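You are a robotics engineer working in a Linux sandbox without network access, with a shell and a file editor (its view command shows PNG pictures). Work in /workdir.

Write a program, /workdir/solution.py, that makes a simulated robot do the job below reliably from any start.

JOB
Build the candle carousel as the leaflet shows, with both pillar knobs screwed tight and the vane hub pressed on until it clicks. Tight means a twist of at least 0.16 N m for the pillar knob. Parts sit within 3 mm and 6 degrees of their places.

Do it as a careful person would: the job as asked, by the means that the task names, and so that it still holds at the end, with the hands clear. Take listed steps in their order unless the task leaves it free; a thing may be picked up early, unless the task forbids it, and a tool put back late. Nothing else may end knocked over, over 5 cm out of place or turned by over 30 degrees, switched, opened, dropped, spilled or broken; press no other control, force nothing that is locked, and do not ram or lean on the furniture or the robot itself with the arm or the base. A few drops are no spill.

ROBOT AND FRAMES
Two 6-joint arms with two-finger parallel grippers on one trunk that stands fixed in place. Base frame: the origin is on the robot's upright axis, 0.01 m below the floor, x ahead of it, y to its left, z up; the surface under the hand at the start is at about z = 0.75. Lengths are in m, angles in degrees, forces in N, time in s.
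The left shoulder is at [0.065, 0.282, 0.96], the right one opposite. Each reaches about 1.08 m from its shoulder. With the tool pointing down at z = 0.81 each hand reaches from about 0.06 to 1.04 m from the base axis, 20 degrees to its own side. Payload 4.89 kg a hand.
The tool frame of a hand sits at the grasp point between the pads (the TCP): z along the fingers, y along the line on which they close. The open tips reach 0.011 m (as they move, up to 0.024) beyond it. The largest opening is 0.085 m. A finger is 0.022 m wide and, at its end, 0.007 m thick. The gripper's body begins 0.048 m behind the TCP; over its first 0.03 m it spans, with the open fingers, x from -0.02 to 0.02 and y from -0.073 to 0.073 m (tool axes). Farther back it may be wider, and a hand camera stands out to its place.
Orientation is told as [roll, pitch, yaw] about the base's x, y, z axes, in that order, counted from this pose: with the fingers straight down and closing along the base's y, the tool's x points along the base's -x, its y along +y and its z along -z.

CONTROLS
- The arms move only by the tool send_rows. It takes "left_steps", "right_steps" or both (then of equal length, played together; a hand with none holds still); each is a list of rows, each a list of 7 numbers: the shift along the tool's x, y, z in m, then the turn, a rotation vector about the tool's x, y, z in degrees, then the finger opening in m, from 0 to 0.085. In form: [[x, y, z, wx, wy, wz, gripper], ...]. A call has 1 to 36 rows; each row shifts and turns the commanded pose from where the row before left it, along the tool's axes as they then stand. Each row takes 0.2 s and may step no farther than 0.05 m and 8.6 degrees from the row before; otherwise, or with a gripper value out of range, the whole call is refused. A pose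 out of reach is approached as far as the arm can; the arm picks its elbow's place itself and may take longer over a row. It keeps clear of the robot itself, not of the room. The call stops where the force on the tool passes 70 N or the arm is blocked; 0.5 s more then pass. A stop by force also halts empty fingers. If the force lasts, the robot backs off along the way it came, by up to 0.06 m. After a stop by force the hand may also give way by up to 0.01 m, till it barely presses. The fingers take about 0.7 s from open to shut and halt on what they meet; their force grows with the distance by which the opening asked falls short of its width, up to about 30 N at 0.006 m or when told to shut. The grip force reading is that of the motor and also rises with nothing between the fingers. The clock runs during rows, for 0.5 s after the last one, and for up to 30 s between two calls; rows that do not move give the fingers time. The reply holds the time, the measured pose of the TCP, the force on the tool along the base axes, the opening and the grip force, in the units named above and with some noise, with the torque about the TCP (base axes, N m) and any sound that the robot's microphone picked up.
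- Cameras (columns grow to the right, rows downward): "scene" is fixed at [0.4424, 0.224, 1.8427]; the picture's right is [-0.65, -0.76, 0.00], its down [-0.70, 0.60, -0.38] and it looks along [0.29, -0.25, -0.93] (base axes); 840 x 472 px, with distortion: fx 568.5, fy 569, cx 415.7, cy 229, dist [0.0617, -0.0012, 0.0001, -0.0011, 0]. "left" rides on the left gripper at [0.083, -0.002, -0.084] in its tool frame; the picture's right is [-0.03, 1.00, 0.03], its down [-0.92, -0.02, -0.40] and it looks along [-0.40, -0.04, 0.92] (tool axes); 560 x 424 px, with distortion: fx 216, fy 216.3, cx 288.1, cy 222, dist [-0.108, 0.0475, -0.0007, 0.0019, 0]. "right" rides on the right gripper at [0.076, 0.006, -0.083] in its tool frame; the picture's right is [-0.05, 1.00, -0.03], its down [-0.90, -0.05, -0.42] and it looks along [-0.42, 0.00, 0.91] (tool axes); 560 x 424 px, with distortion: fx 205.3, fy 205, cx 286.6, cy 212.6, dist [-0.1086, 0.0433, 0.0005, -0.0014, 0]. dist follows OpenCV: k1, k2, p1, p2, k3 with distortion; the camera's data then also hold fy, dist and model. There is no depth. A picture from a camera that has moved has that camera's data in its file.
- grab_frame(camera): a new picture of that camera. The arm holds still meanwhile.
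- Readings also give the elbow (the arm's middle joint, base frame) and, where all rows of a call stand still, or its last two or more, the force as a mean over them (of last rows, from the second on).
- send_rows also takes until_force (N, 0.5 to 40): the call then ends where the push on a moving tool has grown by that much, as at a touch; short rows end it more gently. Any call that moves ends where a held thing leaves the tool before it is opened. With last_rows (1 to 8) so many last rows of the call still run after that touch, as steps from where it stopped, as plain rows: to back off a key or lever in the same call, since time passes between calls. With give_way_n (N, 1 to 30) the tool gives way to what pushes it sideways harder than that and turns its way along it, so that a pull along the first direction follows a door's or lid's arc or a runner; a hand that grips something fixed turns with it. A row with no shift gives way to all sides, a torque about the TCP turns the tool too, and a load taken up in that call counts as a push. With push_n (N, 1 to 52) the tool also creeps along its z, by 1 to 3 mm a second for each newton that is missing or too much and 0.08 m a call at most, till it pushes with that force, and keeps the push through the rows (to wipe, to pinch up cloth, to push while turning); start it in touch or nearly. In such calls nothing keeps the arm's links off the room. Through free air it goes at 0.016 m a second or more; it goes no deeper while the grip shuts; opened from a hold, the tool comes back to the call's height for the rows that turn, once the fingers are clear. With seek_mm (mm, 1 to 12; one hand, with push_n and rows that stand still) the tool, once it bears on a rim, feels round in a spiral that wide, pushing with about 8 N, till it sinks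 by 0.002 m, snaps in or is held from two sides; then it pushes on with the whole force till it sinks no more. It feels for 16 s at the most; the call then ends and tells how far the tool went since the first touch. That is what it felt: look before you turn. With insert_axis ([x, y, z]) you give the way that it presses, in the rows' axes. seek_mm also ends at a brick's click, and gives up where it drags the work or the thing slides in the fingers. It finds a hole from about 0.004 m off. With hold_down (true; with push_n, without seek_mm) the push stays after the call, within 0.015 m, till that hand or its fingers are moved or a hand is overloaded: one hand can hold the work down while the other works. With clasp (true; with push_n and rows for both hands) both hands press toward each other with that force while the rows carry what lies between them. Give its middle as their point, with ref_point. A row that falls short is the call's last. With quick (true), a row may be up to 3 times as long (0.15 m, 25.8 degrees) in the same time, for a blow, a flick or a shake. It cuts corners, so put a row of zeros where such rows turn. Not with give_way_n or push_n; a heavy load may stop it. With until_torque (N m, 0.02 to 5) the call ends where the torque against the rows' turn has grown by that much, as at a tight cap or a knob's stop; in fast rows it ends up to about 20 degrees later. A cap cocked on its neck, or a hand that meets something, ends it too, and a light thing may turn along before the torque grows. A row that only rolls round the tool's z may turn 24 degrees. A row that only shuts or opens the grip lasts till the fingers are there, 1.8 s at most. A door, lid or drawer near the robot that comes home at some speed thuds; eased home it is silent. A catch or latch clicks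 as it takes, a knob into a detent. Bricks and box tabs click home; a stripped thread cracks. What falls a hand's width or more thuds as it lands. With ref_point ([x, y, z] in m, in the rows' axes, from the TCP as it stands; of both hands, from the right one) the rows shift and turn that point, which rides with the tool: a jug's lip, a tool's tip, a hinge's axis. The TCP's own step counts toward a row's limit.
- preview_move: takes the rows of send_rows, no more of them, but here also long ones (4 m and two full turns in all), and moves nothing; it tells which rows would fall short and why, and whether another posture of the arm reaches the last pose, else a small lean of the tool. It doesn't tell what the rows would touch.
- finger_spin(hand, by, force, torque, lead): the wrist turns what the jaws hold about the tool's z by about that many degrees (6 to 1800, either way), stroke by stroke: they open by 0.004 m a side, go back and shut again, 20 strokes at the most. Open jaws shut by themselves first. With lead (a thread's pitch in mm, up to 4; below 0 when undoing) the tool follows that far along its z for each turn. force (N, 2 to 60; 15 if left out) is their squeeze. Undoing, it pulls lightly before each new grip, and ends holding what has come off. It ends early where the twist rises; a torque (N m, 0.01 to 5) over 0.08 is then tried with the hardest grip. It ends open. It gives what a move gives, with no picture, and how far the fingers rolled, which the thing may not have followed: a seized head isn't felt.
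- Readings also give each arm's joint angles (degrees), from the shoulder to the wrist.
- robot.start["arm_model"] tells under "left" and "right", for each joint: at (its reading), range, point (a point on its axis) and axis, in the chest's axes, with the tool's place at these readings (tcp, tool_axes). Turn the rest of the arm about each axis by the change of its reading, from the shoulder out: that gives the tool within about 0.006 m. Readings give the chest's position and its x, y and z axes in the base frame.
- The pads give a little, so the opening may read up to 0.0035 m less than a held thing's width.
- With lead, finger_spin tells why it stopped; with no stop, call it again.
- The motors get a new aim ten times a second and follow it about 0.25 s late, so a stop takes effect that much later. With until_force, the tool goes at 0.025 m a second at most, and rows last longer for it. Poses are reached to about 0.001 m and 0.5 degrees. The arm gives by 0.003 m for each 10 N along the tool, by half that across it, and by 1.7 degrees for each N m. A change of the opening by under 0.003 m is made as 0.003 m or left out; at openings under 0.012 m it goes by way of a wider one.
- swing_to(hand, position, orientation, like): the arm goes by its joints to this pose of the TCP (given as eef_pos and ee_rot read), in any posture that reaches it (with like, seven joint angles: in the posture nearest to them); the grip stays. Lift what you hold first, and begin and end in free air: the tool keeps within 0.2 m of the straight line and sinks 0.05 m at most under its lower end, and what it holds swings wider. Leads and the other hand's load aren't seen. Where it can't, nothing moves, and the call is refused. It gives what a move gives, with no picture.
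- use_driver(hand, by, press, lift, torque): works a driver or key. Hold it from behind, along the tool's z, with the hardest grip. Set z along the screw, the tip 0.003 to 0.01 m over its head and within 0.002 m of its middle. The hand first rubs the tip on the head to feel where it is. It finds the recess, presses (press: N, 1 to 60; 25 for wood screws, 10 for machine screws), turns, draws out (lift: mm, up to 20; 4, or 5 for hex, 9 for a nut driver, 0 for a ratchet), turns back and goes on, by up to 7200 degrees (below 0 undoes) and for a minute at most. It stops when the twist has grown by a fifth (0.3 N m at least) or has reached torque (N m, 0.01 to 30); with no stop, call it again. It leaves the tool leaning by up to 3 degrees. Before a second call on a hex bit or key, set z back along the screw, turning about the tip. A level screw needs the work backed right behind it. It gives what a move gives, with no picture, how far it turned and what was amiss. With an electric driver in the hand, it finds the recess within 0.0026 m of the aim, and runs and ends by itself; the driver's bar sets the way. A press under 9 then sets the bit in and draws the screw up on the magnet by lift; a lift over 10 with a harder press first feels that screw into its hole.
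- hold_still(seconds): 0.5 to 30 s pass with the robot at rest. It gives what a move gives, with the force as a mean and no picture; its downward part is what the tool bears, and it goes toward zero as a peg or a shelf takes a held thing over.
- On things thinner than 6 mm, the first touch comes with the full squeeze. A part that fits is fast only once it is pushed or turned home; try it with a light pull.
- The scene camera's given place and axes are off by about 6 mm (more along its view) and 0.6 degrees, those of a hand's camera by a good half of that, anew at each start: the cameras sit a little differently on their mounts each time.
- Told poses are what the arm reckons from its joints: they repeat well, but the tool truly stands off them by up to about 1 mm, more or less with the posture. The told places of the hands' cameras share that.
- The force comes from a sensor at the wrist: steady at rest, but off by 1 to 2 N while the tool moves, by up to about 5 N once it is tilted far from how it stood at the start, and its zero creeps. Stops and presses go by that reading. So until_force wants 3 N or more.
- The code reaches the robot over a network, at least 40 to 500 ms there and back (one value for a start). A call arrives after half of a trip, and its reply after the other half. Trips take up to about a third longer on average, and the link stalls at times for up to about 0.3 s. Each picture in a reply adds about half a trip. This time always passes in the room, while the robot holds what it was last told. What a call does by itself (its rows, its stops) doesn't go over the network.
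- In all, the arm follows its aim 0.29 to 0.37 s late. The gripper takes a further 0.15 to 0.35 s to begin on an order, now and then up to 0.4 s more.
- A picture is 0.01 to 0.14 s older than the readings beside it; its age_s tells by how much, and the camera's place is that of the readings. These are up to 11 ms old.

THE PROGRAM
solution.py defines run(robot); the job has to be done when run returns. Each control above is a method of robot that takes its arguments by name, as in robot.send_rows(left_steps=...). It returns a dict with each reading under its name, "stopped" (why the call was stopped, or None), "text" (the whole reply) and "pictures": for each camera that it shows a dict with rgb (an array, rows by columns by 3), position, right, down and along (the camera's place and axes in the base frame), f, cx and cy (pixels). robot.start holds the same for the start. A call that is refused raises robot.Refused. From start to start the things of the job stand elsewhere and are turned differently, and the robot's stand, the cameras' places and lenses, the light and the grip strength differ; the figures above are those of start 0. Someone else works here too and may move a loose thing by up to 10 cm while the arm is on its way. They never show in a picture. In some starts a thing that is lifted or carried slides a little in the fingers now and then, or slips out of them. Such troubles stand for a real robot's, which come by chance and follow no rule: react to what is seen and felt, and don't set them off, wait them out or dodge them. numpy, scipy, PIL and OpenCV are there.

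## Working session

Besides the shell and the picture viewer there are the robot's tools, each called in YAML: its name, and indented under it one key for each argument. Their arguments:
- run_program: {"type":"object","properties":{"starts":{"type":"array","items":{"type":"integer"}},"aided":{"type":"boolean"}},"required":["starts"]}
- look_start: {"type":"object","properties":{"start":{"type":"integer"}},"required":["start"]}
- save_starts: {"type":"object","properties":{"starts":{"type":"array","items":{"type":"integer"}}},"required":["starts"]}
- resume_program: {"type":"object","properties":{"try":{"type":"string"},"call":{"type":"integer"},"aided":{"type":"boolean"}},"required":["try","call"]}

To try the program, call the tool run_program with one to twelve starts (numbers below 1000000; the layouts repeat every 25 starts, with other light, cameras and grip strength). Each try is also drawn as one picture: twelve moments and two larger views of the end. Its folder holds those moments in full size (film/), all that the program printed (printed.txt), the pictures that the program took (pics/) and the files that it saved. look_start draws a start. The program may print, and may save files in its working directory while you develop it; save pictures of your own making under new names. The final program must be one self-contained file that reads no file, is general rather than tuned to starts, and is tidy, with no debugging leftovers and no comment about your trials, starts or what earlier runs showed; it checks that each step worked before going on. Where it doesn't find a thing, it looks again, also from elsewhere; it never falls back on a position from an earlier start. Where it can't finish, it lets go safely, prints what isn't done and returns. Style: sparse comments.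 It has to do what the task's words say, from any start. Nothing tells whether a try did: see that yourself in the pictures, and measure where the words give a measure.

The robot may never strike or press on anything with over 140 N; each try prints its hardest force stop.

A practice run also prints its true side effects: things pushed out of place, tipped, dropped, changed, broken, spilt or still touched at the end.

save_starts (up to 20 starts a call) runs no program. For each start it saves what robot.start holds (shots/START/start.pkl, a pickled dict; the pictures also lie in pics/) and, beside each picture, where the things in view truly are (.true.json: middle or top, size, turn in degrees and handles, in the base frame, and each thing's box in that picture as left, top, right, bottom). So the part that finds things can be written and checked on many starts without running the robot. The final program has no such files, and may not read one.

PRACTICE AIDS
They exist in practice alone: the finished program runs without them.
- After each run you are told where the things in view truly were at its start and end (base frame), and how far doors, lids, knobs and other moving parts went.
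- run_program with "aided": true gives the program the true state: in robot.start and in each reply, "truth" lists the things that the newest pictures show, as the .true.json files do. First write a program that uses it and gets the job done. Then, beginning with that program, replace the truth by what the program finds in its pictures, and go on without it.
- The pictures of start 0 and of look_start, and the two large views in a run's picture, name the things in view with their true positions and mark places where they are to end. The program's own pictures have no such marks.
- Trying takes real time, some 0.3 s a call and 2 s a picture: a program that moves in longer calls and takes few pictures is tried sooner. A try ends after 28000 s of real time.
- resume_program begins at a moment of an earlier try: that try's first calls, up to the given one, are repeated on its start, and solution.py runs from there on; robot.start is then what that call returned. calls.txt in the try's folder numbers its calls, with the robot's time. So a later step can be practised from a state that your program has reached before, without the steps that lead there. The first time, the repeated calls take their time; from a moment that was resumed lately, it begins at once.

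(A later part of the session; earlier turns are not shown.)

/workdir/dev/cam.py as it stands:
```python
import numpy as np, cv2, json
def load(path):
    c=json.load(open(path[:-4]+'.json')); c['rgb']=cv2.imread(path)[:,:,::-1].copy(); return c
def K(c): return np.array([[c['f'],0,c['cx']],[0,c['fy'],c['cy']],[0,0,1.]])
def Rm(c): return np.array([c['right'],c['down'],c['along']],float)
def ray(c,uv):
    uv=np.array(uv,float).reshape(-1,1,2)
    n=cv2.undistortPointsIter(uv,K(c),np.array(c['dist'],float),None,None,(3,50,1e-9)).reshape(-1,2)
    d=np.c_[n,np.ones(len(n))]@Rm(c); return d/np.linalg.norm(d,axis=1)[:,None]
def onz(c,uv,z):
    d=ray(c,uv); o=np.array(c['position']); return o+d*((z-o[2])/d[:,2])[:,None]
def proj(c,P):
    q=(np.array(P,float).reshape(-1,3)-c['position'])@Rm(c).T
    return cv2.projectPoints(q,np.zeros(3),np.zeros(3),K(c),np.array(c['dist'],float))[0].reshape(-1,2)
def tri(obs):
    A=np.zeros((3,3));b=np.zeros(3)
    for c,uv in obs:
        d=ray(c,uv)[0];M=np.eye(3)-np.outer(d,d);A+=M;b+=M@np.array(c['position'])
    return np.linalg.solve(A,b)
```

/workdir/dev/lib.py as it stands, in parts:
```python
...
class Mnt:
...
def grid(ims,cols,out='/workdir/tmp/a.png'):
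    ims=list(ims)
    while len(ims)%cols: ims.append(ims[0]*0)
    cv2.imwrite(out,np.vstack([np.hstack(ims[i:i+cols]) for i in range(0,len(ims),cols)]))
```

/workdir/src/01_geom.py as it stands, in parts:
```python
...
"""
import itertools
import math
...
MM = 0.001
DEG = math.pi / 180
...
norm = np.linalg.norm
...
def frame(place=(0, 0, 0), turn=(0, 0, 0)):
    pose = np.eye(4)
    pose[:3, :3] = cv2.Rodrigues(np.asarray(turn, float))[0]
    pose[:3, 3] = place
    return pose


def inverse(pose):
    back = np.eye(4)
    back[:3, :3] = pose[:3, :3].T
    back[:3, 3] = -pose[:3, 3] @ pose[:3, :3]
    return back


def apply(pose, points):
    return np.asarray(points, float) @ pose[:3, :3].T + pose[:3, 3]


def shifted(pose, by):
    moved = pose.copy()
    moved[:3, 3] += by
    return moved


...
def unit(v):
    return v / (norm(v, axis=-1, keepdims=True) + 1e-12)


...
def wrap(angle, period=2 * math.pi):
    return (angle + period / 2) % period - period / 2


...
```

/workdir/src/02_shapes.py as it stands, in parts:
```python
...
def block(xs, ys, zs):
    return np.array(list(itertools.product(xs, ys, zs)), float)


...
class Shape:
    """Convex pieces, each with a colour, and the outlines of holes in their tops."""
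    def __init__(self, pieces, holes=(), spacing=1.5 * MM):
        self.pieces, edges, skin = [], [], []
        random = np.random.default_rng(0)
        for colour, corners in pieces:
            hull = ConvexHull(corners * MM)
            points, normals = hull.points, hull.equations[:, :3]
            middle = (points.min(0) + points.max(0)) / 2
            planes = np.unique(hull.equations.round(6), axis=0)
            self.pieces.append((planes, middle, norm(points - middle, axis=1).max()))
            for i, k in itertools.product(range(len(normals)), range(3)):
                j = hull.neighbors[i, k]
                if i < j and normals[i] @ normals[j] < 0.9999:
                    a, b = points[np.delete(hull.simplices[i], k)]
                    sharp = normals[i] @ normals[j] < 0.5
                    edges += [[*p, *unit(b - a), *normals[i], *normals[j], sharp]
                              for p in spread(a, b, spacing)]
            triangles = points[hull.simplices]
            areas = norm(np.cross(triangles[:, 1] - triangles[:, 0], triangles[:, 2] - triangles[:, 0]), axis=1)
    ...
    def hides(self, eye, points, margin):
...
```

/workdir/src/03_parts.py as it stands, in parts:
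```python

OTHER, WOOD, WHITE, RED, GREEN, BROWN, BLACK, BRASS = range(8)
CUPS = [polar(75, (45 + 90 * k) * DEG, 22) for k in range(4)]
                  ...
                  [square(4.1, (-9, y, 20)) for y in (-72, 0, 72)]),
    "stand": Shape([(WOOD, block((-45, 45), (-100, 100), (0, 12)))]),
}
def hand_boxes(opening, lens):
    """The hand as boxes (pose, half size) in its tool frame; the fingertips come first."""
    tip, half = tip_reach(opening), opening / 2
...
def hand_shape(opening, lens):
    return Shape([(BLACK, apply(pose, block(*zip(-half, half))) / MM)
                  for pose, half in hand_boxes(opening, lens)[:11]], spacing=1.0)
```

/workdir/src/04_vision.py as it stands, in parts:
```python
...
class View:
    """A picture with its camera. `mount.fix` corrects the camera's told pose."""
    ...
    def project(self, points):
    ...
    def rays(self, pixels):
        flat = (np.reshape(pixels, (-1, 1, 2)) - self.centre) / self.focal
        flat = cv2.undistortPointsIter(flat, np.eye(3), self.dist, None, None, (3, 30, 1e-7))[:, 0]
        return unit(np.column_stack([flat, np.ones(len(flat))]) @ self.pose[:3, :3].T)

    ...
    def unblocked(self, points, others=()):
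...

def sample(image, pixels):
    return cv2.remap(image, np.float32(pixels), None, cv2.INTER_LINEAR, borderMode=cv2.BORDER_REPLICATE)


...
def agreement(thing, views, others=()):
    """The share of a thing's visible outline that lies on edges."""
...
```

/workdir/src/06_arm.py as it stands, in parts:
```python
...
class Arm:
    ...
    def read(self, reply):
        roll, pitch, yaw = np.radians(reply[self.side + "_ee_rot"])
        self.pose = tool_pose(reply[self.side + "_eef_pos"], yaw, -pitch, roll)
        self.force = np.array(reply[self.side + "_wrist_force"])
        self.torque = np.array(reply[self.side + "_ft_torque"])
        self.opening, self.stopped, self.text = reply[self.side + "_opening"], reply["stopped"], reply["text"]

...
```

run_program:
  starts: [100,101,104,105,107,108,111,112,114,118,120,123]
  aided: true

```text
start 100: the program ran to its end; ended at 64 s after 38 calls; force stops 0; side effects: none; picture: runs/023_start100/film.png
truly, at the start (base frame, m): carousel base middle [0.814, 0.0, 0.819], turned -112.0 degrees; turntable middle [0.871, -0.291, 0.832], turned -156.0 degrees; snowman middle [0.79, -0.451, 0.771], turned 172.0 degrees; fir tree middle [0.803, -0.23, 0.771], turned -24.0 degrees; fir tree middle [0.745, -0.362, 0.771], turned -88.0 degrees; pillar middle [0.913, -0.175, 0.809], turned 172.0 degrees; pillar middle [0.904, -0.233, 0.809], turned -43.0 degrees; crossbar middle [0.686, 0.061, 0.747], turned -101.0 degrees; vane middle [0.753, 0.45, 0.747], turned -86.0 degrees; vane middle [0.651, 0.302, 0.752], turned -105.0 degrees; vane middle [0.762, 0.176, 0.747], turned -90.0 degrees; vane middle [0.893, 0.326, 0.763], turned 0.0 degrees; vane middle [0.972, 0.23, 0.747], turned -41.0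 degrees; vane middle [0.93, 0.143, 0.747], turned -3.0 degrees; cream tealight middle [0.7, -0.485, 0.749], turned -44.0 degrees; cream tealight middle [1.027, -0.339, 0.749], turned -135.0 degrees
truly, at the end (base frame, m): carousel base middle [0.814, 0.0, 0.819], turned -112.0 degrees; turntable middle [0.871, -0.291, 0.832], turned -156.0 degrees; snowman middle [0.79, -0.451, 0.771], turned 172.0 degrees; fir tree middle [0.803, -0.23, 0.771], turned -24.0 degrees; fir tree middle [0.745, -0.362, 0.771], turned -88.0 degrees; pillar middle [0.913, -0.175, 0.809], turned 172.0 degrees; pillar middle [0.904, -0.233, 0.809], turned -43.0 degrees; crossbar middle [0.686, 0.061, 0.747], turned -101.0 degrees; vane middle [0.753, 0.45, 0.747], turned -86.0 degrees; vane middle [0.651, 0.302, 0.752], turned -105.0 degrees; vane middle [0.762, 0.176, 0.747], turned -90.0 degrees; vane middle [0.893, 0.326, 0.763], turned 0.0 degrees; vane middle [0.972, 0.23, 0.747], turned -41.0 degrees; vane middle [0.93, 0.143, 0.747], turned -3.0 degrees; cream tealight middle [0.7, -0.485, 0.749], turned -44.0 degrees; cream tealight middle [1.027, -0.339, 0.749], turned -135.0 degrees

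start 101: the program ran to its end; ended at 67 s after 38 calls; force stops 0; side effects: none; picture: runs/023_start101/film.png
truly, at the start (base frame, m): carousel base middle [0.923, -0.109, 0.817], turned 94.0 degrees; turntable middle [0.967, -0.541, 0.83], turned -46.0 degrees; snowman middle [0.969, -0.285, 0.769], turned -66.0 degrees; fir tree middle [0.648, -0.119, 0.769], turned 30.0 degrees; fir tree middle [0.927, -0.287, 0.769], turned -176.0 degrees; pillar middle [0.916, -0.383, 0.807], turned -89.0 degrees; pillar middle [0.91, -0.429, 0.807], turned 34.0 degrees; crossbar middle [0.732, -0.08, 0.745], turned 86.0 degrees; vane middle [0.7, 0.304, 0.745], turned 56.0 degrees; vane middle [0.624, 0.091, 0.745], turned 80.0 degrees; vane middle [0.72, 0.112, 0.745], turned 82.0 degrees; vane middle [0.818, 0.317, 0.745], turned 28.0 degrees; vane middle [0.817, 0.111, 0.761], turned -18.0 degrees; vane middle [0.795, 0.042, 0.761], turned -18.0 degrees; cream tealight middle [0.691, -0.551, 0.747], turned -20.0 degrees; cream tealight middle [0.681, -0.375, 0.747], turned -118.0 degrees
truly, at the end (base frame, m): carousel base middle [0.923, -0.109, 0.817], turned 94.0 degrees; turntable middle [0.967, -0.541, 0.83], turned -46.0 degrees; snowman middle [0.969, -0.285, 0.769], turned -66.0 degrees; fir tree middle [0.648, -0.119, 0.769], turned 30.0 degrees; fir tree middle [0.927, -0.287, 0.769], turned -176.0 degrees; pillar middle [0.916, -0.383, 0.807], turned -89.0 degrees; pillar middle [0.91, -0.429, 0.807], turned 34.0 degrees; crossbar middle [0.732, -0.08, 0.745], turned 86.0 degrees; vane middle [0.7, 0.304, 0.745], turned 56.0 degrees; vane middle [0.624, 0.091, 0.745], turned 80.0 degrees; vane middle [0.72, 0.112,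 0.745], turned 82.0 degrees; vane middle [0.818, 0.317, 0.745], turned 28.0 degrees; vane middle [0.817, 0.111, 0.761], turned -18.0 degrees; vane middle [0.795, 0.042, 0.761], turned -18.0 degrees; cream tealight middle [0.691, -0.551, 0.747], turned -20.0 degrees; cream tealight middle [0.681, -0.375, 0.747], turned -118.0 degrees

start 104: the program ran to its end; ended at 80 s after 38 calls; force stops 0; side effects: none; picture: runs/023_start104/film.png
truly, at the start (base frame, m): carousel base middle [0.751, 0.225, 0.822], turned -63.0 degrees; turntable middle [0.899, -0.082, 0.835], turned -102.0 degrees; snowman middle [1.029, -0.049, 0.774], turned 7.0 degrees; fir tree middle [0.753, 0.048, 0.774], turned 153.0 degrees; fir tree middle [0.936, 0.224, 0.774], turned -89.0 degrees; pillar middle [0.899, 0.07, 0.812], turned 172.0 degrees; pillar middle [0.912, 0.027, 0.812], turned 64.0 degrees; crossbar middle [0.566, 0.226, 0.75], turned -72.0 degrees; vane middle [0.541, 0.614, 0.75], turned 142.0 degrees; vane middle [0.58, 0.441, 0.766], turned 9.0 degrees; vane middle [0.657, 0.387, 0.75], turned 34.0 degrees; vane middle [0.797, 0.616, 0.75], turned 108.0 degrees; vane middle [0.744, 0.508, 0.766], turned 23.0 degrees; vane middle [0.885, 0.439, 0.75], turned -33.0 degrees; cream tealight middle [0.696, -0.15, 0.752], turned 29.0 degrees; cream tealight middle [0.816, -0.079, 0.752], turned 60.0 degrees
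truly, at the end (base frame, m): carousel base middle [0.751, 0.225, 0.822], turned -63.0 degrees; turntable middle [0.899, -0.082, 0.835], turned -102.0 degrees; snowman middle [1.029, -0.049, 0.774], turned 7.0 degrees; fir tree middle [0.753, 0.048, 0.774], turned 153.0 degrees; fir tree middle [0.936, 0.224, 0.774], turned -89.0 degrees; pillar middle [0.899, 0.07, 0.812], turned 172.0 degrees; pillar middle [0.912, 0.027, 0.812], turned 64.0 degrees; crossbar middle [0.566, 0.226, 0.75], turned -72.0 degrees; vane middle [0.541, 0.614, 0.75], turned 142.0 degrees; vane middle [0.58, 0.441, 0.766], turned 9.0 degrees; vane middle [0.657, 0.387, 0.75], turned 34.0 degrees; vane middle [0.797, 0.616, 0.75], turned 108.0 degrees; vane middle [0.744, 0.508, 0.766], turned 23.0 degrees; vane middle [0.885, 0.439, 0.75], turned -33.0 degrees; cream tealight middle [0.696, -0.15, 0.752], turned 29.0 degrees; cream tealight middle [0.816, -0.079, 0.752], turned 60.0 degrees

start 105: the program ran to its end; ended at 66 s after 38 calls; force stops 0; side effects: none; picture: runs/023_start105/film.png
truly, at the start (base frame, m): carousel base middle [0.82, 0.018, 0.812], turned -87.0 degrees; turntable middle [0.873, -0.384, 0.813], turned 23.0 degrees; snowman middle [0.962, 0.022, 0.764], turned -172.0 degrees; fir tree middle [0.982, -0.08, 0.764], turned 160.0 degrees; fir tree middle [0.686, -0.364, 0.764], turned 82.0 degrees; pillar middle [0.963, -0.161, 0.802], turned 129.0 degrees; pillar middle [0.926, -0.224, 0.802], turned -69.0 degrees; crossbar middle [0.644, 0.063, 0.74], turned 97.0 degrees; vane middle [0.717, 0.411, 0.741], turned 81.0 degrees; vane middle [0.619, 0.385, 0.743], turned -161.0 degrees; vane middle [0.598, 0.217, 0.741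], turned 85.0 degrees; vane middle [0.996, 0.401, 0.741], turned -81.0 degrees; vane middle [0.849, 0.278, 0.756], turned 14.0 degrees; vane middle [0.866, 0.208, 0.756], turned 14.0 degrees; cream tealight middle [0.717, -0.271, 0.742], turned 46.0 degrees; cream tealight middle [0.807, -0.254, 0.742], turned 180.0 degrees
truly, at the end (base frame, m): carousel base middle [0.82, 0.018, 0.812], turned -87.0 degrees; turntable middle [0.873, -0.384, 0.813], turned 23.0 degrees; snowman middle [0.962, 0.022, 0.764], turned -172.0 degrees; fir tree middle [0.982, -0.08, 0.764], turned 160.0 degrees; fir tree middle [0.686, -0.364, 0.764], turned 82.0 degrees; pillar middle [0.963, -0.161, 0.802], turned 129.0 degrees; pillar middle [0.926, -0.224, 0.802], turned -69.0 degrees; crossbar middle [0.644, 0.063, 0.74], turned 97.0 degrees; vane middle [0.717, 0.411, 0.741], turned 81.0 degrees; vane middle [0.619, 0.385, 0.743], turned -161.0 degrees; vane middle [0.598, 0.217, 0.741], turned 85.0 degrees; vane middle [0.996, 0.401, 0.741], turned -81.0 degrees; vane middle [0.849, 0.278, 0.756], turned 14.0 degrees; vane middle [0.866, 0.208, 0.756], turned 14.0 degrees; cream tealight middle [0.717, -0.271, 0.742], turned 46.0 degrees; cream tealight middle [0.807, -0.254, 0.742], turned 180.0 degrees

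start 107: the program ran to its end; ended at 85 s after 38 calls; force stops 0; side effects: none; picture: runs/023_start107/film.png
truly, at the start (base frame, m): carousel base middle [0.857, -0.326, 0.816], turned 174.0 degrees; turntable middle [0.857, -0.644, 0.817], turned -27.0 degrees; snowman middle [0.577, -0.419, 0.768], turned -158.0 degrees; fir tree middle [0.639, -0.378, 0.768], turned -12.0 degrees; fir tree middle [0.671, -0.672, 0.768], turned 17.0 degrees; pillar middle [0.763, -0.464, 0.806], turned 59.0 degrees; pillar middle [0.761, -0.504, 0.806], turned -7.0 degrees; crossbar middle [0.605, -0.207, 0.744], turned 104.0 degrees; vane middle [0.805, 0.158, 0.744], turned 179.0 degrees; vane middle [0.701, -0.255, 0.744], turned -95.0 degrees; vane middle [0.756, 0.037, 0.744], turned 71.0 degrees; vane middle [1.016, 0.026, 0.744], turned -104.0 degrees; vane middle [0.855, -0.172, 0.744], turned 148.0 degrees; vane middle [0.953, -0.118, 0.744], turned -29.0 degrees; cream tealight middle [0.571, -0.496, 0.746], turned 166.0 degrees; cream tealight middle [0.576, -0.334, 0.746], turned -106.0 degrees
truly, at the end (base frame, m): carousel base middle [0.857, -0.326, 0.816], turned 174.0 degrees; turntable middle [0.857, -0.644, 0.817], turned -27.0 degrees; snowman middle [0.577, -0.419, 0.768], turned -158.0 degrees; fir tree middle [0.639, -0.378, 0.768], turned -12.0 degrees; fir tree middle [0.671, -0.672, 0.768], turned 17.0 degrees; pillar middle [0.763, -0.464, 0.806], turned 59.0 degrees; pillar middle [0.761, -0.504, 0.806], turned -7.0 degrees; crossbar middle [0.605, -0.207, 0.744], turned 104.0 degrees; vane middle [0.805, 0.158, 0.744], turned 179.0 degrees; vane middle [0.701, -0.255, 0.744], turned -95.0 degrees; vane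 middle [0.756, 0.037, 0.744], turned 71.0 degrees; vane middle [1.016, 0.026, 0.744], turned -104.0 degrees; vane middle [0.855, -0.172, 0.744], turned 148.0 degrees; vane middle [0.953, -0.118, 0.744], turned -29.0 degrees; cream tealight middle [0.571, -0.496, 0.746], turned 166.0 degrees; cream tealight middle [0.576, -0.334, 0.746], turned -106.0 degrees

start 108: the program ran to its end; ended at 62 s after 38 calls; force stops 0; side effects: none; picture: runs/023_start108/film.png
truly, at the start (base frame, m): carousel base middle [0.845, 0.046, 0.821], turned 2.0 degrees; turntable middle [0.986, -0.173, 0.822], turned 91.0 degrees; snowman middle [0.684, 0.057, 0.773], turned 27.0 degrees; fir tree middle [0.833, -0.145, 0.773], turned -146.0 degrees; fir tree middle [0.681, -0.217, 0.773], turned -127.0 degrees; pillar middle [1.053, -0.048, 0.811], turned 169.0 degrees; pillar middle [1.081, -0.112, 0.811], turned -180.0 degrees; crossbar middle [0.646, -0.028, 0.749], turned -66.0 degrees; vane middle [0.578, 0.285, 0.749], turned -87.0 degrees; vane middle [0.688, 0.469, 0.749], turned 154.0 degrees; vane middle [0.693, 0.184, 0.765], turned 16.0 degrees; vane middle [0.853, 0.45, 0.749], turned 77.0 degrees; vane middle [0.705, 0.318, 0.749], turned 56.0 degrees; vane middle [0.867, 0.227, 0.765], turned 15.0 degrees; cream tealight middle [0.73, -0.275, 0.751], turned 32.0 degrees; cream tealight middle [0.859, -0.225, 0.751], turned -13.0 degrees
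truly, at the end (base frame, m): carousel base middle [0.845, 0.046, 0.821], turned 2.0 degrees; turntable middle [0.986, -0.173, 0.822], turned 91.0 degrees; snowman middle [0.684, 0.057, 0.773], turned 27.0 degrees; fir tree middle [0.833, -0.145, 0.773], turned -146.0 degrees; fir tree middle [0.681, -0.217, 0.773], turned -127.0 degrees; pillar middle [1.053, -0.048, 0.811], turned 169.0 degrees; pillar middle [1.081, -0.112, 0.811], turned -180.0 degrees; crossbar middle [0.646, -0.028, 0.749], turned -66.0 degrees; vane middle [0.578, 0.285, 0.749], turned -87.0 degrees; vane middle [0.688, 0.469, 0.749], turned 154.0 degrees; vane middle [0.693, 0.184, 0.765], turned 16.0 degrees; vane middle [0.853, 0.45, 0.749], turned 77.0 degrees; vane middle [0.705, 0.318, 0.749], turned 56.0 degrees; vane middle [0.867, 0.227, 0.765], turned 15.0 degrees; cream tealight middle [0.73, -0.275, 0.751], turned 32.0 degrees; cream tealight middle [0.859, -0.225, 0.751], turned -13.0 degrees

start 111: the program ran to its end; ended at 69 s after 38 calls; force stops 0; side effects: none; picture: runs/023_start111/film.png
truly, at the start (base frame, m): carousel base middle [0.762, -0.055, 0.822], turned -96.0 degrees; turntable middle [0.927, -0.517, 0.823], turned -154.0 degrees; snowman middle [0.592, -0.498, 0.774], turned 117.0 degrees; fir tree middle [0.889, -0.241, 0.774], turned -12.0 degrees; fir tree middle [0.633, -0.534, 0.774], turned -112.0 degrees; pillar middle [0.877, -0.293, 0.812], turned -178.0 degrees; pillar middle [0.882, -0.342, 0.812], turned 21.0 degrees; crossbar middle [0.628, -0.095, 0.75], turned 98.0 degrees; vane middle [0.596, 0.254, 0.748], turned -60.0 degrees; vane middle [0.607, 0.08, 0.75], turned -106.0 degrees; vane middle [0.755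, 0.187, 0.75], turned -91.0 degrees; vane middle [0.974, 0.203, 0.75], turned -98.0 degrees; vane middle [0.725, 0.354, 0.75], turned 178.0 degrees; vane middle [0.944, 0.027, 0.75], turned 89.0 degrees; cream tealight middle [0.809, -0.229, 0.752], turned 46.0 degrees; cream tealight middle [0.742, -0.259, 0.752], turned -48.0 degrees
truly, at the end (base frame, m): carousel base middle [0.762, -0.055, 0.822], turned -96.0 degrees; turntable middle [0.927, -0.517, 0.823], turned -154.0 degrees; snowman middle [0.592, -0.498, 0.774], turned 117.0 degrees; fir tree middle [0.889, -0.241, 0.774], turned -12.0 degrees; fir tree middle [0.633, -0.534, 0.774], turned -112.0 degrees; pillar middle [0.877, -0.293, 0.812], turned -178.0 degrees; pillar middle [0.882, -0.342, 0.812], turned 21.0 degrees; crossbar middle [0.628, -0.095, 0.75], turned 98.0 degrees; vane middle [0.596, 0.254, 0.748], turned -60.0 degrees; vane middle [0.607, 0.08, 0.75], turned -106.0 degrees; vane middle [0.755, 0.187, 0.75], turned -91.0 degrees; vane middle [0.974, 0.203, 0.75], turned -98.0 degrees; vane middle [0.725, 0.354, 0.75], turned 178.0 degrees; vane middle [0.944, 0.027, 0.75], turned 89.0 degrees; cream tealight middle [0.809, -0.229, 0.752], turned 46.0 degrees; cream tealight middle [0.742, -0.259, 0.752], turned -48.0 degrees

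start 112: the program ran to its end; ended at 63 s after 38 calls; force stops 0; side effects: none; picture: runs/023_start112/film.png
truly, at the start (base frame, m): carousel base middle [0.823, -0.115, 0.824], turned -74.0 degrees; turntable middle [0.865, -0.513, 0.825], turned -12.0 degrees; snowman middle [0.756, -0.496, 0.776], turned -62.0 degrees; fir tree middle [1.026, -0.023, 0.776], turned -8.0 degrees; fir tree middle [0.634, -0.508, 0.776], turned -100.0 degrees; pillar middle [0.868, -0.278, 0.814], turned -127.0 degrees; pillar middle [0.868, -0.322, 0.814], turned -38.0 degrees; crossbar middle [0.637, -0.161, 0.752], turned 81.0 degrees; vane middle [0.733, 0.089, 0.753], turned 70.0 degrees; vane middle [0.618, 0.112, 0.758], turned -87.0 degrees; vane middle [0.817, 0.34, 0.753], turned 178.0 degrees; vane middle [0.98, 0.282, 0.753], turned 130.0 degrees; vane middle [0.867, 0.113, 0.768], turned -17.0 degrees; vane middle [0.845, 0.044, 0.768], turned -17.0 degrees; cream tealight middle [0.647, -0.322, 0.754], turned 70.0 degrees; cream tealight middle [0.741, -0.285, 0.754], turned 121.0 degrees
truly, at the end (base frame, m): carousel base middle [0.823, -0.115, 0.824], turned -74.0 degrees; turntable middle [0.865, -0.513, 0.825], turned -12.0 degrees; snowman middle [0.756, -0.496, 0.776], turned -62.0 degrees; fir tree middle [1.026, -0.023, 0.776], turned -8.0 degrees; fir tree middle [0.634, -0.508, 0.776], turned -100.0 degrees; pillar middle [0.868, -0.278, 0.814], turned -127.0 degrees; pillar middle [0.868, -0.322, 0.814], turned -38.0 degrees; crossbar middle [0.637, -0.161, 0.752], turned 81.0 degrees; vane middle [0.733, 0.089, 0.753], turned 70.0 degrees; vane middle [0.618, 0.112, 0.758], turned -87.0 degrees; vane middle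 [0.817, 0.34, 0.753], turned 178.0 degrees; vane middle [0.98, 0.282, 0.753], turned 130.0 degrees; vane middle [0.867, 0.113, 0.768], turned -17.0 degrees; vane middle [0.845, 0.044, 0.768], turned -17.0 degrees; cream tealight middle [0.647, -0.322, 0.754], turned 70.0 degrees; cream tealight middle [0.741, -0.285, 0.754], turned 121.0 degrees

start 114: the program ran to its end; ended at 68 s after 38 calls; force stops 0; side effects: none; picture: runs/023_start114/film.png
truly, at the start (base frame, m): carousel base middle [0.831, -0.042, 0.826], turned -109.0 degrees; turntable middle [0.884, -0.435, 0.839], turned -18.0 degrees; snowman middle [0.725, -0.346, 0.778], turned -45.0 degrees; fir tree middle [0.976, -0.182, 0.778], turned -177.0 degrees; fir tree middle [0.671, -0.456, 0.778], turned -126.0 degrees; pillar middle [0.926, -0.287, 0.816], turned -66.0 degrees; pillar middle [0.903, -0.322, 0.816], turned 146.0 degrees; crossbar middle [0.636, -0.055, 0.754], turned 80.0 degrees; vane middle [0.703, 0.398, 0.754], turned 145.0 degrees; vane middle [0.679, 0.188, 0.769], turned 4.0 degrees; vane middle [0.724, 0.119, 0.754], turned -97.0 degrees; vane middle [0.975, 0.369, 0.754], turned 45.0 degrees; vane middle [0.947, 0.245, 0.754], turned -8.0 degrees; vane middle [0.945, 0.167, 0.754], turned -15.0 degrees; cream tealight middle [0.675, -0.392, 0.756], turned -68.0 degrees; cream tealight middle [0.822, -0.261, 0.756], turned 167.0 degrees
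truly, at the end (base frame, m): carousel base middle [0.831, -0.042, 0.826], turned -109.0 degrees; turntable middle [0.884, -0.435, 0.839], turned -18.0 degrees; snowman middle [0.725, -0.346, 0.778], turned -45.0 degrees; fir tree middle [0.976, -0.182, 0.778], turned -177.0 degrees; fir tree middle [0.671, -0.456, 0.778], turned -126.0 degrees; pillar middle [0.926, -0.287, 0.816], turned -66.0 degrees; pillar middle [0.903, -0.322, 0.816], turned 146.0 degrees; crossbar middle [0.636, -0.055, 0.754], turned 80.0 degrees; vane middle [0.703, 0.398, 0.754], turned 145.0 degrees; vane middle [0.679, 0.188, 0.769], turned 4.0 degrees; vane middle [0.724, 0.119, 0.754], turned -97.0 degrees; vane middle [0.975, 0.369, 0.754], turned 45.0 degrees; vane middle [0.947, 0.245, 0.754], turned -8.0 degrees; vane middle [0.945, 0.167, 0.754], turned -15.0 degrees; cream tealight middle [0.675, -0.392, 0.756], turned -68.0 degrees; cream tealight middle [0.822, -0.261, 0.756], turned 167.0 degrees

start 118: the program ran to its end; ended at 67 s after 38 calls; force stops 0; side effects: none; picture: runs/023_start118/film.png
truly, at the start (base frame, m): carousel base middle [0.944, 0.186, 0.811], turned -170.0 degrees; turntable middle [1.107, -0.132, 0.812], turned 122.0 degrees; snowman middle [0.798, -0.192, 0.763], turned -23.0 degrees; fir tree middle [0.778, -0.074, 0.763], turned 136.0 degrees; fir tree middle [0.848, -0.235, 0.763], turned -160.0 degrees; pillar middle [1.051, 0.0, 0.801], turned -126.0 degrees; pillar middle [1.061, -0.053, 0.801], turned 171.0 degrees; crossbar middle [0.674, 0.037, 0.739], turned -81.0 degrees; vane middle [0.742, 0.587, 0.74], turned 44.0 degrees; vane middle [0.634, 0.487, 0.74], turned -143.0 degrees; vane middle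 [0.74, 0.208, 0.74], turned -34.0 degrees; vane middle [0.782, 0.48, 0.755], turned 8.0 degrees; vane middle [0.971, 0.413, 0.74], turned -69.0 degrees; vane middle [0.802, 0.337, 0.755], turned 8.0 degrees; cream tealight middle [0.829, 0.08, 0.741], turned -42.0 degrees; cream tealight middle [0.756, -0.157, 0.741], turned -144.0 degrees
truly, at the end (base frame, m): carousel base middle [0.944, 0.186, 0.811], turned -170.0 degrees; turntable middle [1.107, -0.132, 0.812], turned 122.0 degrees; snowman middle [0.798, -0.192, 0.763], turned -23.0 degrees; fir tree middle [0.778, -0.074, 0.763], turned 136.0 degrees; fir tree middle [0.848, -0.235, 0.763], turned -160.0 degrees; pillar middle [1.051, 0.0, 0.801], turned -126.0 degrees; pillar middle [1.061, -0.053, 0.801], turned 171.0 degrees; crossbar middle [0.674, 0.037, 0.739], turned -81.0 degrees; vane middle [0.742, 0.587, 0.74], turned 44.0 degrees; vane middle [0.634, 0.487, 0.74], turned -143.0 degrees; vane middle [0.74, 0.208, 0.74], turned -34.0 degrees; vane middle [0.782, 0.48, 0.755], turned 8.0 degrees; vane middle [0.971, 0.413, 0.74], turned -69.0 degrees; vane middle [0.802, 0.337, 0.755], turned 8.0 degrees; cream tealight middle [0.829, 0.08, 0.741], turned -42.0 degrees; cream tealight middle [0.756, -0.157, 0.741], turned -144.0 degrees

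start 120: the program ran to its end; ended at 69 s after 38 calls; force stops 0; side effects: none; picture: runs/023_start120/film.png
truly, at the start (base frame, m): carousel base middle [0.829, 0.06, 0.809], turned -83.0 degrees; turntable middle [1.021, -0.298, 0.81], turned 166.0 degrees; snowman middle [0.756, -0.17, 0.761], turned -7.0 degrees; fir tree middle [1.042, -0.158, 0.761], turned 108.0 degrees; fir tree middle [0.683, -0.16, 0.761], turned -130.0 degrees; pillar middle [0.95, -0.139, 0.799], turned -119.0 degrees; pillar middle [0.917, -0.199, 0.799], turned 170.0 degrees; crossbar middle [0.698, 0.018, 0.737], turned -83.0 degrees; vane middle [0.724, 0.474, 0.737], turned 104.0 degrees; vane middle [0.694, 0.285, 0.753], turned -3.0 degrees; vane middle [0.642, 0.483, 0.737], turned 97.0 degrees; vane middle [1.005, 0.184, 0.737], turned 96.0 degrees; vane middle [0.981, 0.427, 0.737], turned -33.0 degrees; vane middle [1.022, 0.285, 0.737], turned 5.0 degrees; cream tealight middle [0.68, -0.105, 0.739], turned -154.0 degrees; cream tealight middle [0.747, -0.3, 0.739], turned -163.0 degrees
truly, at the end (base frame, m): carousel base middle [0.829, 0.06, 0.809], turned -83.0 degrees; turntable middle [1.021, -0.298, 0.81], turned 166.0 degrees; snowman middle [0.756, -0.17, 0.761], turned -7.0 degrees; fir tree middle [1.042, -0.158, 0.761], turned 108.0 degrees; fir tree middle [0.683, -0.16, 0.761], turned -130.0 degrees; pillar middle [0.95, -0.139, 0.799], turned -119.0 degrees; pillar middle [0.917, -0.199, 0.799], turned 170.0 degrees; crossbar middle [0.698, 0.018, 0.737], turned -83.0 degrees; vane middle [0.724, 0.474, 0.737], turned 104.0 degrees; vane middle [0.694, 0.285, 0.753], turned -3.0 degrees; vane middle [0.642, 0.483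, 0.737], turned 97.0 degrees; vane middle [1.005, 0.184, 0.737], turned 96.0 degrees; vane middle [0.981, 0.427, 0.737], turned -33.0 degrees; vane middle [1.022, 0.285, 0.737], turned 5.0 degrees; cream tealight middle [0.68, -0.105, 0.739], turned -154.0 degrees; cream tealight middle [0.747, -0.3, 0.739], turned -163.0 degrees

start 123: the program ran to its end; ended at 69 s after 38 calls; force stops 0; side effects: none; picture: runs/023_start123/film.png
truly, at the start (base frame, m): carousel base middle [0.879, -0.092, 0.822], turned -36.0 degrees; turntable middle [0.629, -0.455, 0.823], turned -99.0 degrees; snowman middle [0.579, -0.389, 0.774], turned -166.0 degrees; fir tree middle [0.705, -0.135, 0.774], turned -141.0 degrees; fir tree middle [0.971, -0.455, 0.774], turned -54.0 degrees; pillar middle [0.878, -0.301, 0.812], turned -130.0 degrees; pillar middle [0.841, -0.378, 0.812], turned -94.0 degrees; crossbar middle [0.649, -0.051, 0.75], turned -97.0 degrees; vane middle [0.795, 0.389, 0.751], turned 163.0 degrees; vane middle [0.657, 0.083, 0.751], turned 169.0 degrees; vane middle [0.733, 0.176, 0.767], turned 75.0 degrees; vane middle [0.965, 0.249, 0.751], turned 155.0 degrees; vane middle [0.918, 0.2, 0.765], turned 16.0 degrees; vane middle [1.062, 0.122, 0.751], turned -91.0 degrees; cream tealight middle [0.595, -0.282, 0.752], turned 165.0 degrees; cream tealight middle [0.625, -0.182, 0.752], turned 97.0 degrees
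truly, at the end (base frame, m): carousel base middle [0.879, -0.092, 0.822], turned -36.0 degrees; turntable middle [0.629, -0.455, 0.823], turned -99.0 degrees; snowman middle [0.579, -0.389, 0.774], turned -166.0 degrees; fir tree middle [0.705, -0.135, 0.774], turned -141.0 degrees; fir tree middle [0.971, -0.455, 0.774], turned -54.0 degrees; pillar middle [0.878, -0.301, 0.812], turned -130.0 degrees; pillar middle [0.841, -0.378, 0.812], turned -94.0 degrees; crossbar middle [0.649, -0.051, 0.75], turned -97.0 degrees; vane middle [0.795, 0.389, 0.751], turned 163.0 degrees; vane middle [0.657, 0.083, 0.751], turned 169.0 degrees; vane middle [0.733, 0.176, 0.767], turned 75.0 degrees; vane middle [0.965, 0.249, 0.751], turned 155.0 degrees; vane middle [0.918, 0.2, 0.765], turned 16.0 degrees; vane middle [1.062, 0.122, 0.751], turned -91.0 degrees; cream tealight middle [0.595, -0.282, 0.752], turned 165.0 degrees; cream tealight middle [0.625, -0.182, 0.752], turned 97.0 degrees
```

```bash
cd /workdir/dev && mkdir -p ../data && for d in ../runs/023_start*; do cp $d/survey.pkl ../data/s${d##*start}.pkl; done; cat >> lib.py <<'E'
from ortho import truth
import re
NAMES={'carousel base':'base','fir tree':'tree','cream tealight':'tealight'}
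def survey(n):
    M={h:Mnt() for h in('right','left')}; V=[]
    for i,c in enumerate(pickle.load(open(f'/workdir/data/s{n}.pkl','rb'))):
        v=View(c,M[c['hand']]); v.blockers=[(hand_shape(c['g'],inverse(c['tool'])@v.told),c['tool'])]; v.name=f'{n}:{i}'; v.tool=c['tool']; V.append(v)
    return M,V
SV=sorted(int(re.findall(r'\d+',f)[-1]) for f in glob.glob('/workdir/data/s*.pkl'))
def eul(p): return Rotation.from_matrix(p[:3,:3]).as_euler('xyz',degrees=True).round(1)
E
cat > q.py <<'E'
exec(open('lib.py').read())
ims=[]
for k,n in enumerate(SV):
    M,V=survey(n); v=V[[3,6,5,14,2,7][k%6]]; im=cv2.resize(v.rgb[::-1,::-1,::-1],(450,341),interpolation=cv2.INTER_AREA); cv2.putText(im,v.name,(2,12),0,.4,(0,255,0)); ims.append(im)
grid(ims,4)
E
python3 q.py
```

```text
(no output)
```

View /workdir/tmp/a.png

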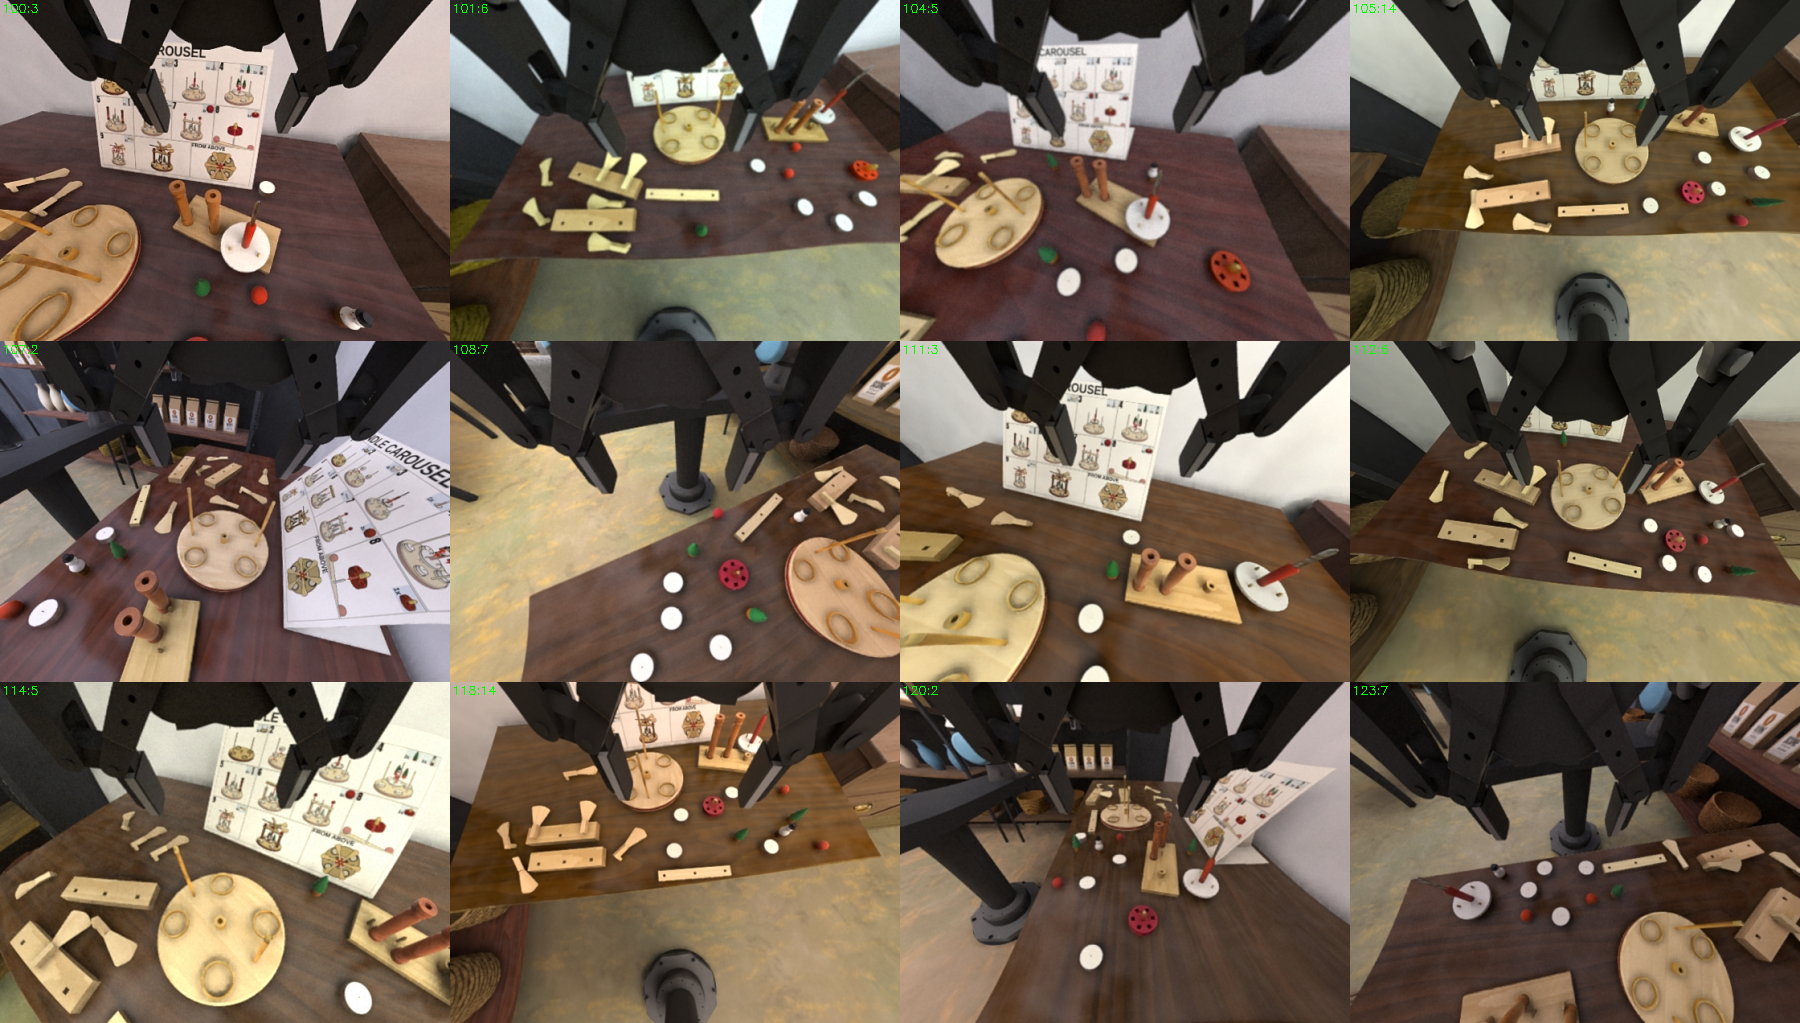

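```bash
cd /workdir && python3 - <<'E'
s=open('src/02_shapes.py').read()
s=s.replace("self.pieces, edges, skin = [], [], []","self.pieces, self.painted, edges, skin = [], [], [], []")
s=s.replace("""            for i, k in itertools""","""            self.painted.append((colour, points))
            for i, k in itertools""")
open('src/02_shapes.py','w').write(s)
s=open('src/03_parts.py').read()
s=s.replace("OTHER, WOOD, WHITE, RED, GREEN, BROWN, BLACK, BRASS = range(8)","WOOD, WHITE, RED, GREEN, BROWN, BLACK, BRASS, STEEL = range(8)").replace("(OTHER,","(STEEL,")
s=s.replace('''(0, 12)))]),
}''','''(0, 12)))]),
    "leaflet": Shape([(WHITE, apply(frame(turn=Y * 30 * DEG), block((0, 1), (-210, 210), (1, 297))))],
                     spacing=4 * MM),
}''')
open('src/03_parts.py','w').write(s)
s=open('src/04_vision.py').read()
s=s.replace('''

def sample(image, pixels):''','''
    @functools.cached_property
    def open_field(self):
        grid = np.stack(np.meshgrid(*(np.arange(3.5, n, 8) for n in self.size)), -1)
        free = self.unblocked(self.eye + 0.3 * self.rays(grid)).reshape(grid.shape[:2])
        return cv2.resize(cv2.erode(np.float32(free), None), tuple(self.size))

    def colours(self):
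        """For each pixel, how much it looks like wood, white, red, green and brown."""
        r, g, b = cv2.split((cv2.blur(np.float32(self.rgb), (3, 3)) + 2) / np.float32(self.mount.white))
        table = self.mount.table / self.mount.white
        green, blue = g / r, b / r
        light = ramp(g, table[1] + 0.10, table[1] + 0.22)
        return cv2.merge([
            light * ramp(blue, 0.84, 0.74) * ramp(green, 0.60, 0.68),
            light * ramp(blue, 0.74, 0.84),
            ramp(green, 0.46, 0.34) * ramp(r, 0.2, 0.3),
            ramp(green, 1.1, 1.35) * ramp(g / b, 1.0, 1.2),
            ramp(green, 0.36, 0.46) * ramp(green, 0.72, 0.62) * ramp(r, table[0] * 1.05, table[0] * 1.45)])


def ramp(values, zero, one):
    return np.clip((values - float(zero)) / float(one - zero), 0, 1)


def sample(image, pixels):''')
open('src/04_vision.py','w').write(s)
s=open('src/01_geom.py').read()
s=s.replace("import itertools","import functools\nimport itertools")
open('src/01_geom.py','w').write(s)
E
cat > src/05_find.py <<'E'


# ----------------------------------------------------------------- finding

def balance(mount, views, height):
    """Learns how this camera shows white and the table."""
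    pixels = np.vstack([v.rgb[::4, ::4].reshape(-1, 3) for v in views]).astype(float)
    pixels = pixels[pixels.max(1) < 250]
    mount.white = pixels[pixels.min(1) >= np.percentile(pixels.min(1), 97)].mean(0)
    spots = block(np.arange(0.68, 0.95, 0.01), np.arange(-0.35, 0.35, 0.01), [height])
    mount.table = np.median(np.vstack([
        sample(v.rgb, v.project(spots)[None])[0, v.unblocked(spots)] for v in views]), 0)


class Chart:
    """The colours that several views agree on, in level layers. Known things count for little."""

    CELL, LAYER = 3 * MM, 5 * MM

    def __init__(self, views, low, high, known=()):
        self.low = np.array(low[:2])
        self.size = np.ceil((np.array(high[:2]) - self.low) / self.CELL / 6).astype(int) * 6
        self.layers, self.maps = {}, []
        for view in views:
            colours = list(cv2.split(view.colours()))
            for thing in known:
                for colour, corners in thing.shape.painted:
                    corners = apply(thing.pose, corners)
                    if colour <= BROWN and (unit(corners - view.eye) @ view.pose[:3, 2]).min() > 0.2:
                        outline = cv2.convexHull(view.project(corners).round().astype(np.int32))
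                        cap = cv2.fillConvexPoly(np.ones_like(colours[0]), outline, 0.35)
                        colours[colour] = np.minimum(colours[colour], cv2.polylines(cap, [outline], True, 0.35, 2))
            stack = cv2.merge([c * view.open_field for c in colours] + [view.open_field])
            self.maps.append((view, np.uint8(stack * 255)))

    def layer(self, level):
        if level not in self.layers:
            xs, ys = (a + np.arange(2.5, n, 6) * self.CELL for a, n in zip(self.low, self.size))
            grid = block(xs, ys, [level * self.LAYER]).reshape(len(xs), len(ys), 3)
            total = np.zeros((*self.size, 6), np.float32)
            for view, stack in self.maps:
                coarse = np.dstack([view.project(grid), norm(grid - view.eye, axis=2) ** -3])
                fine = cv2.resize(np.float32(coarse), tuple(self.size[::-1]))
                total += sample(stack, fine[..., :2]) * fine[..., 2:]
            self.layers[level] = total[..., :5] / (total[..., 5:] + 30)
        return self.layers[level]

    def proposals(self, shape, rest, period, count):
        """(score, pose) of the best places and turns for a shape that lies as in the pose `rest`."""
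        skin = apply(rest, shape.skin)
        random = np.random.default_rng(0)
        upward = shape.normals @ rest[2, :3] + 0.15 > random.random(len(skin))
        chosen = np.flatnonzero(upward & (shape.colours <= BROWN) & (skin[:, 2] < skin[:, 2].min() + 0.115))
        skin, colours = skin[chosen], shape.colours[chosen]
        sources = np.arange(1500) % len(skin)
        halo = skin[sources] + unit(random.normal(size=(1500, 3)) * (1, 1, 0)) * 10 * MM
        back = inverse(rest)
        outside = np.flatnonzero(~shape.hides(apply(back, Z * 50), apply(back, halo - Z * 0.3), 4 * MM))[:40]
        probes = [probe for k, j in enumerate(outside) for probe in (
            (skin[k % len(skin)], colours[k % len(skin)], 1), (halo[j], colours[sources[j]], -1))]
        anchor = norm(skin - skin.mean(0), axis=1).argmin()
        cells = np.argwhere(self.layer(round(skin[anchor, 2] / self.LAYER))[..., colours[anchor]] > 0.25)
        turns = np.linspace(0, period, max(1, round(period * min(shape.radius, 0.1) / (8 * MM))), endpoint=False)
        which = np.tile(np.arange(len(turns)), len(cells))
        rows, columns = np.repeat(cells, len(turns), 0).T
        scores = np.zeros(len(which), np.float32)
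        for k, (point, colour, sign) in enumerate(probes):
            step = complex(*(point - skin[anchor])[:2]) * np.exp(1j * turns) / self.CELL
            scores += sign * self.layer(round(point[2] / self.LAYER))[
                np.clip(rows + step.real.round().astype(int)[which], 0, self.size[0] - 1),
                np.clip(columns + step.imag.round().astype(int)[which], 0, self.size[1] - 1), colour]
            if k % 8 == 7 and len(scores) > 9000:
                keep = np.argpartition(-scores, len(scores) // 3)[:len(scores) // 3]
                rows, columns, which, scores = rows[keep], columns[keep], which[keep], scores[keep]
        found = []
        while len(found) < count and len(scores) and scores.max() > 0.1 * len(outside):
            best = scores.argmax()
            place = self.low + np.array([rows[best], columns[best]]) * self.CELL
            pose = frame((*place, 0), Z * turns[which[best]]) @ shifted(rest, skin[anchor] * (-1, -1, 0))
            found.append((scores[best] / len(outside), pose))
            close = np.hypot(rows - rows[best], columns - columns[best]) * self.CELL < 15 * MM
            scores[close & (abs(wrap(turns - turns[which[best]])) < 30 * DEG)[which]] = 0
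        return found


def best_views(thing, views, count):
    """The nearest views that show a thing, from differing sides."""
    points = apply(thing.pose, thing.shape.skin[:16])
    worth = np.array([v.unblocked(points).mean() ** 2 / norm(v.eye - thing.middle) ** 2 for v in views])
    sides = unit(np.array([v.eye - thing.middle for v in views]))
    chosen = []
    while len(chosen) < count and worth.max() > 0:
        chosen.append(worth.argmax())
        worth *= np.minimum(1, norm(sides - sides[chosen[-1]], axis=1) / 0.6)
    return [views[k] for k in chosen]


def spin(thing, views, period, step, others=()):
    """Turns a thing about its own axis to where its edges agree best."""
    start = thing.pose
    poses = [start @ frame(turn=Z * angle) for angle in np.arange(-period / 2, period / 2, step)]
    scores = []
    for thing.pose in poses:
        scores.append(agreement(thing, views, others))
    thing.pose = poses[np.argmax(scores)]
E
cd dev; cat > q.py <<'E'
exec(open('lib.py').read())
ims=[]
pal=np.float32([[60,170,220],[255,255,255],[0,0,255],[0,255,0],[255,80,0]])
for k,n in enumerate(SV):
    M,V=survey(n); t0=time.time()
    for h in M: balance(M[h],[v for v in V if v.mount is M[h]],.74)
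    C=Chart(V,(.42,-.85),(1.25,.85)); t1=time.time(); L=C.layer(round(.757/.005)).copy(); L[...,4]=C.layer(round(.862/.005))[...,4]
    print(n,[(m.white.round(),m.table) for m in M.values()],round(t1-t0,2),round(time.time()-t1,2))
    im=np.uint8(np.clip(L@pal,0,255))[::-1,::-1].copy(); cv2.putText(im,str(n),(2,12),0,.4,(0,255,0)); ims.append(im)
grid(ims,3)
E
python3 q.py
```

```text
100 [(array([236., 218., 208.]), array([89., 62., 56.])), (array([161., 163., 167.]), array([57., 46., 46.]))] 0.18 0.18
101 [(array([229., 242., 237.]), array([80., 66., 61.])), (array([233., 216., 207.]), array([85., 62., 58.]))] 0.18 0.15
104 [(array([220., 214., 212.]), array([88., 60., 59.])), (array([234., 240., 235.]), array([90., 67., 68.]))] 0.16 0.16
105 [(array([241., 237., 236.]), array([95., 73., 46.])), (array([231., 234., 220.]), array([96., 76., 50.]))] 0.16 0.15
107 [(array([233., 227., 238.]), array([86., 59., 57.])), (array([224., 221., 205.]), array([109.,  79.,  66.]))] 0.16 0.15
108 [(array([214., 203., 203.]), array([93., 70., 59.])), (array([211., 211., 188.]), array([93., 79., 60.]))] 0.16 0.15
111 [(array([243., 238., 227.]), array([99., 72., 50.])), (array([235., 227., 212.]), array([105.,  78.,  57.]))] 0.15 0.16
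112 [(array([214., 212., 191.]), array([87., 62., 47.])), (array([231., 208., 186.]), array([88., 59., 47.]))] 0.15 0.15
114 [(array([240., 237., 216.]), array([107.,  87.,  67.])), (array([238., 214., 208.]), array([99., 72., 60.]))] 0.16 0.14
118 [(array([208., 197., 207.]), array([84., 62., 46.])), (array([242., 216., 197.]), array([107.,  75.,  47.]))] 0.16 0.15
120 [(array([219., 203., 194.]), array([79., 60., 48.])), (array([232., 214., 213.]), array([97., 71., 57.]))] 0.15 0.15
123 [(array([210., 196., 201.]), array([71., 52., 44.])), (array([204., 204., 204.]), array([86., 69., 60.]))] 0.15 0.16
```

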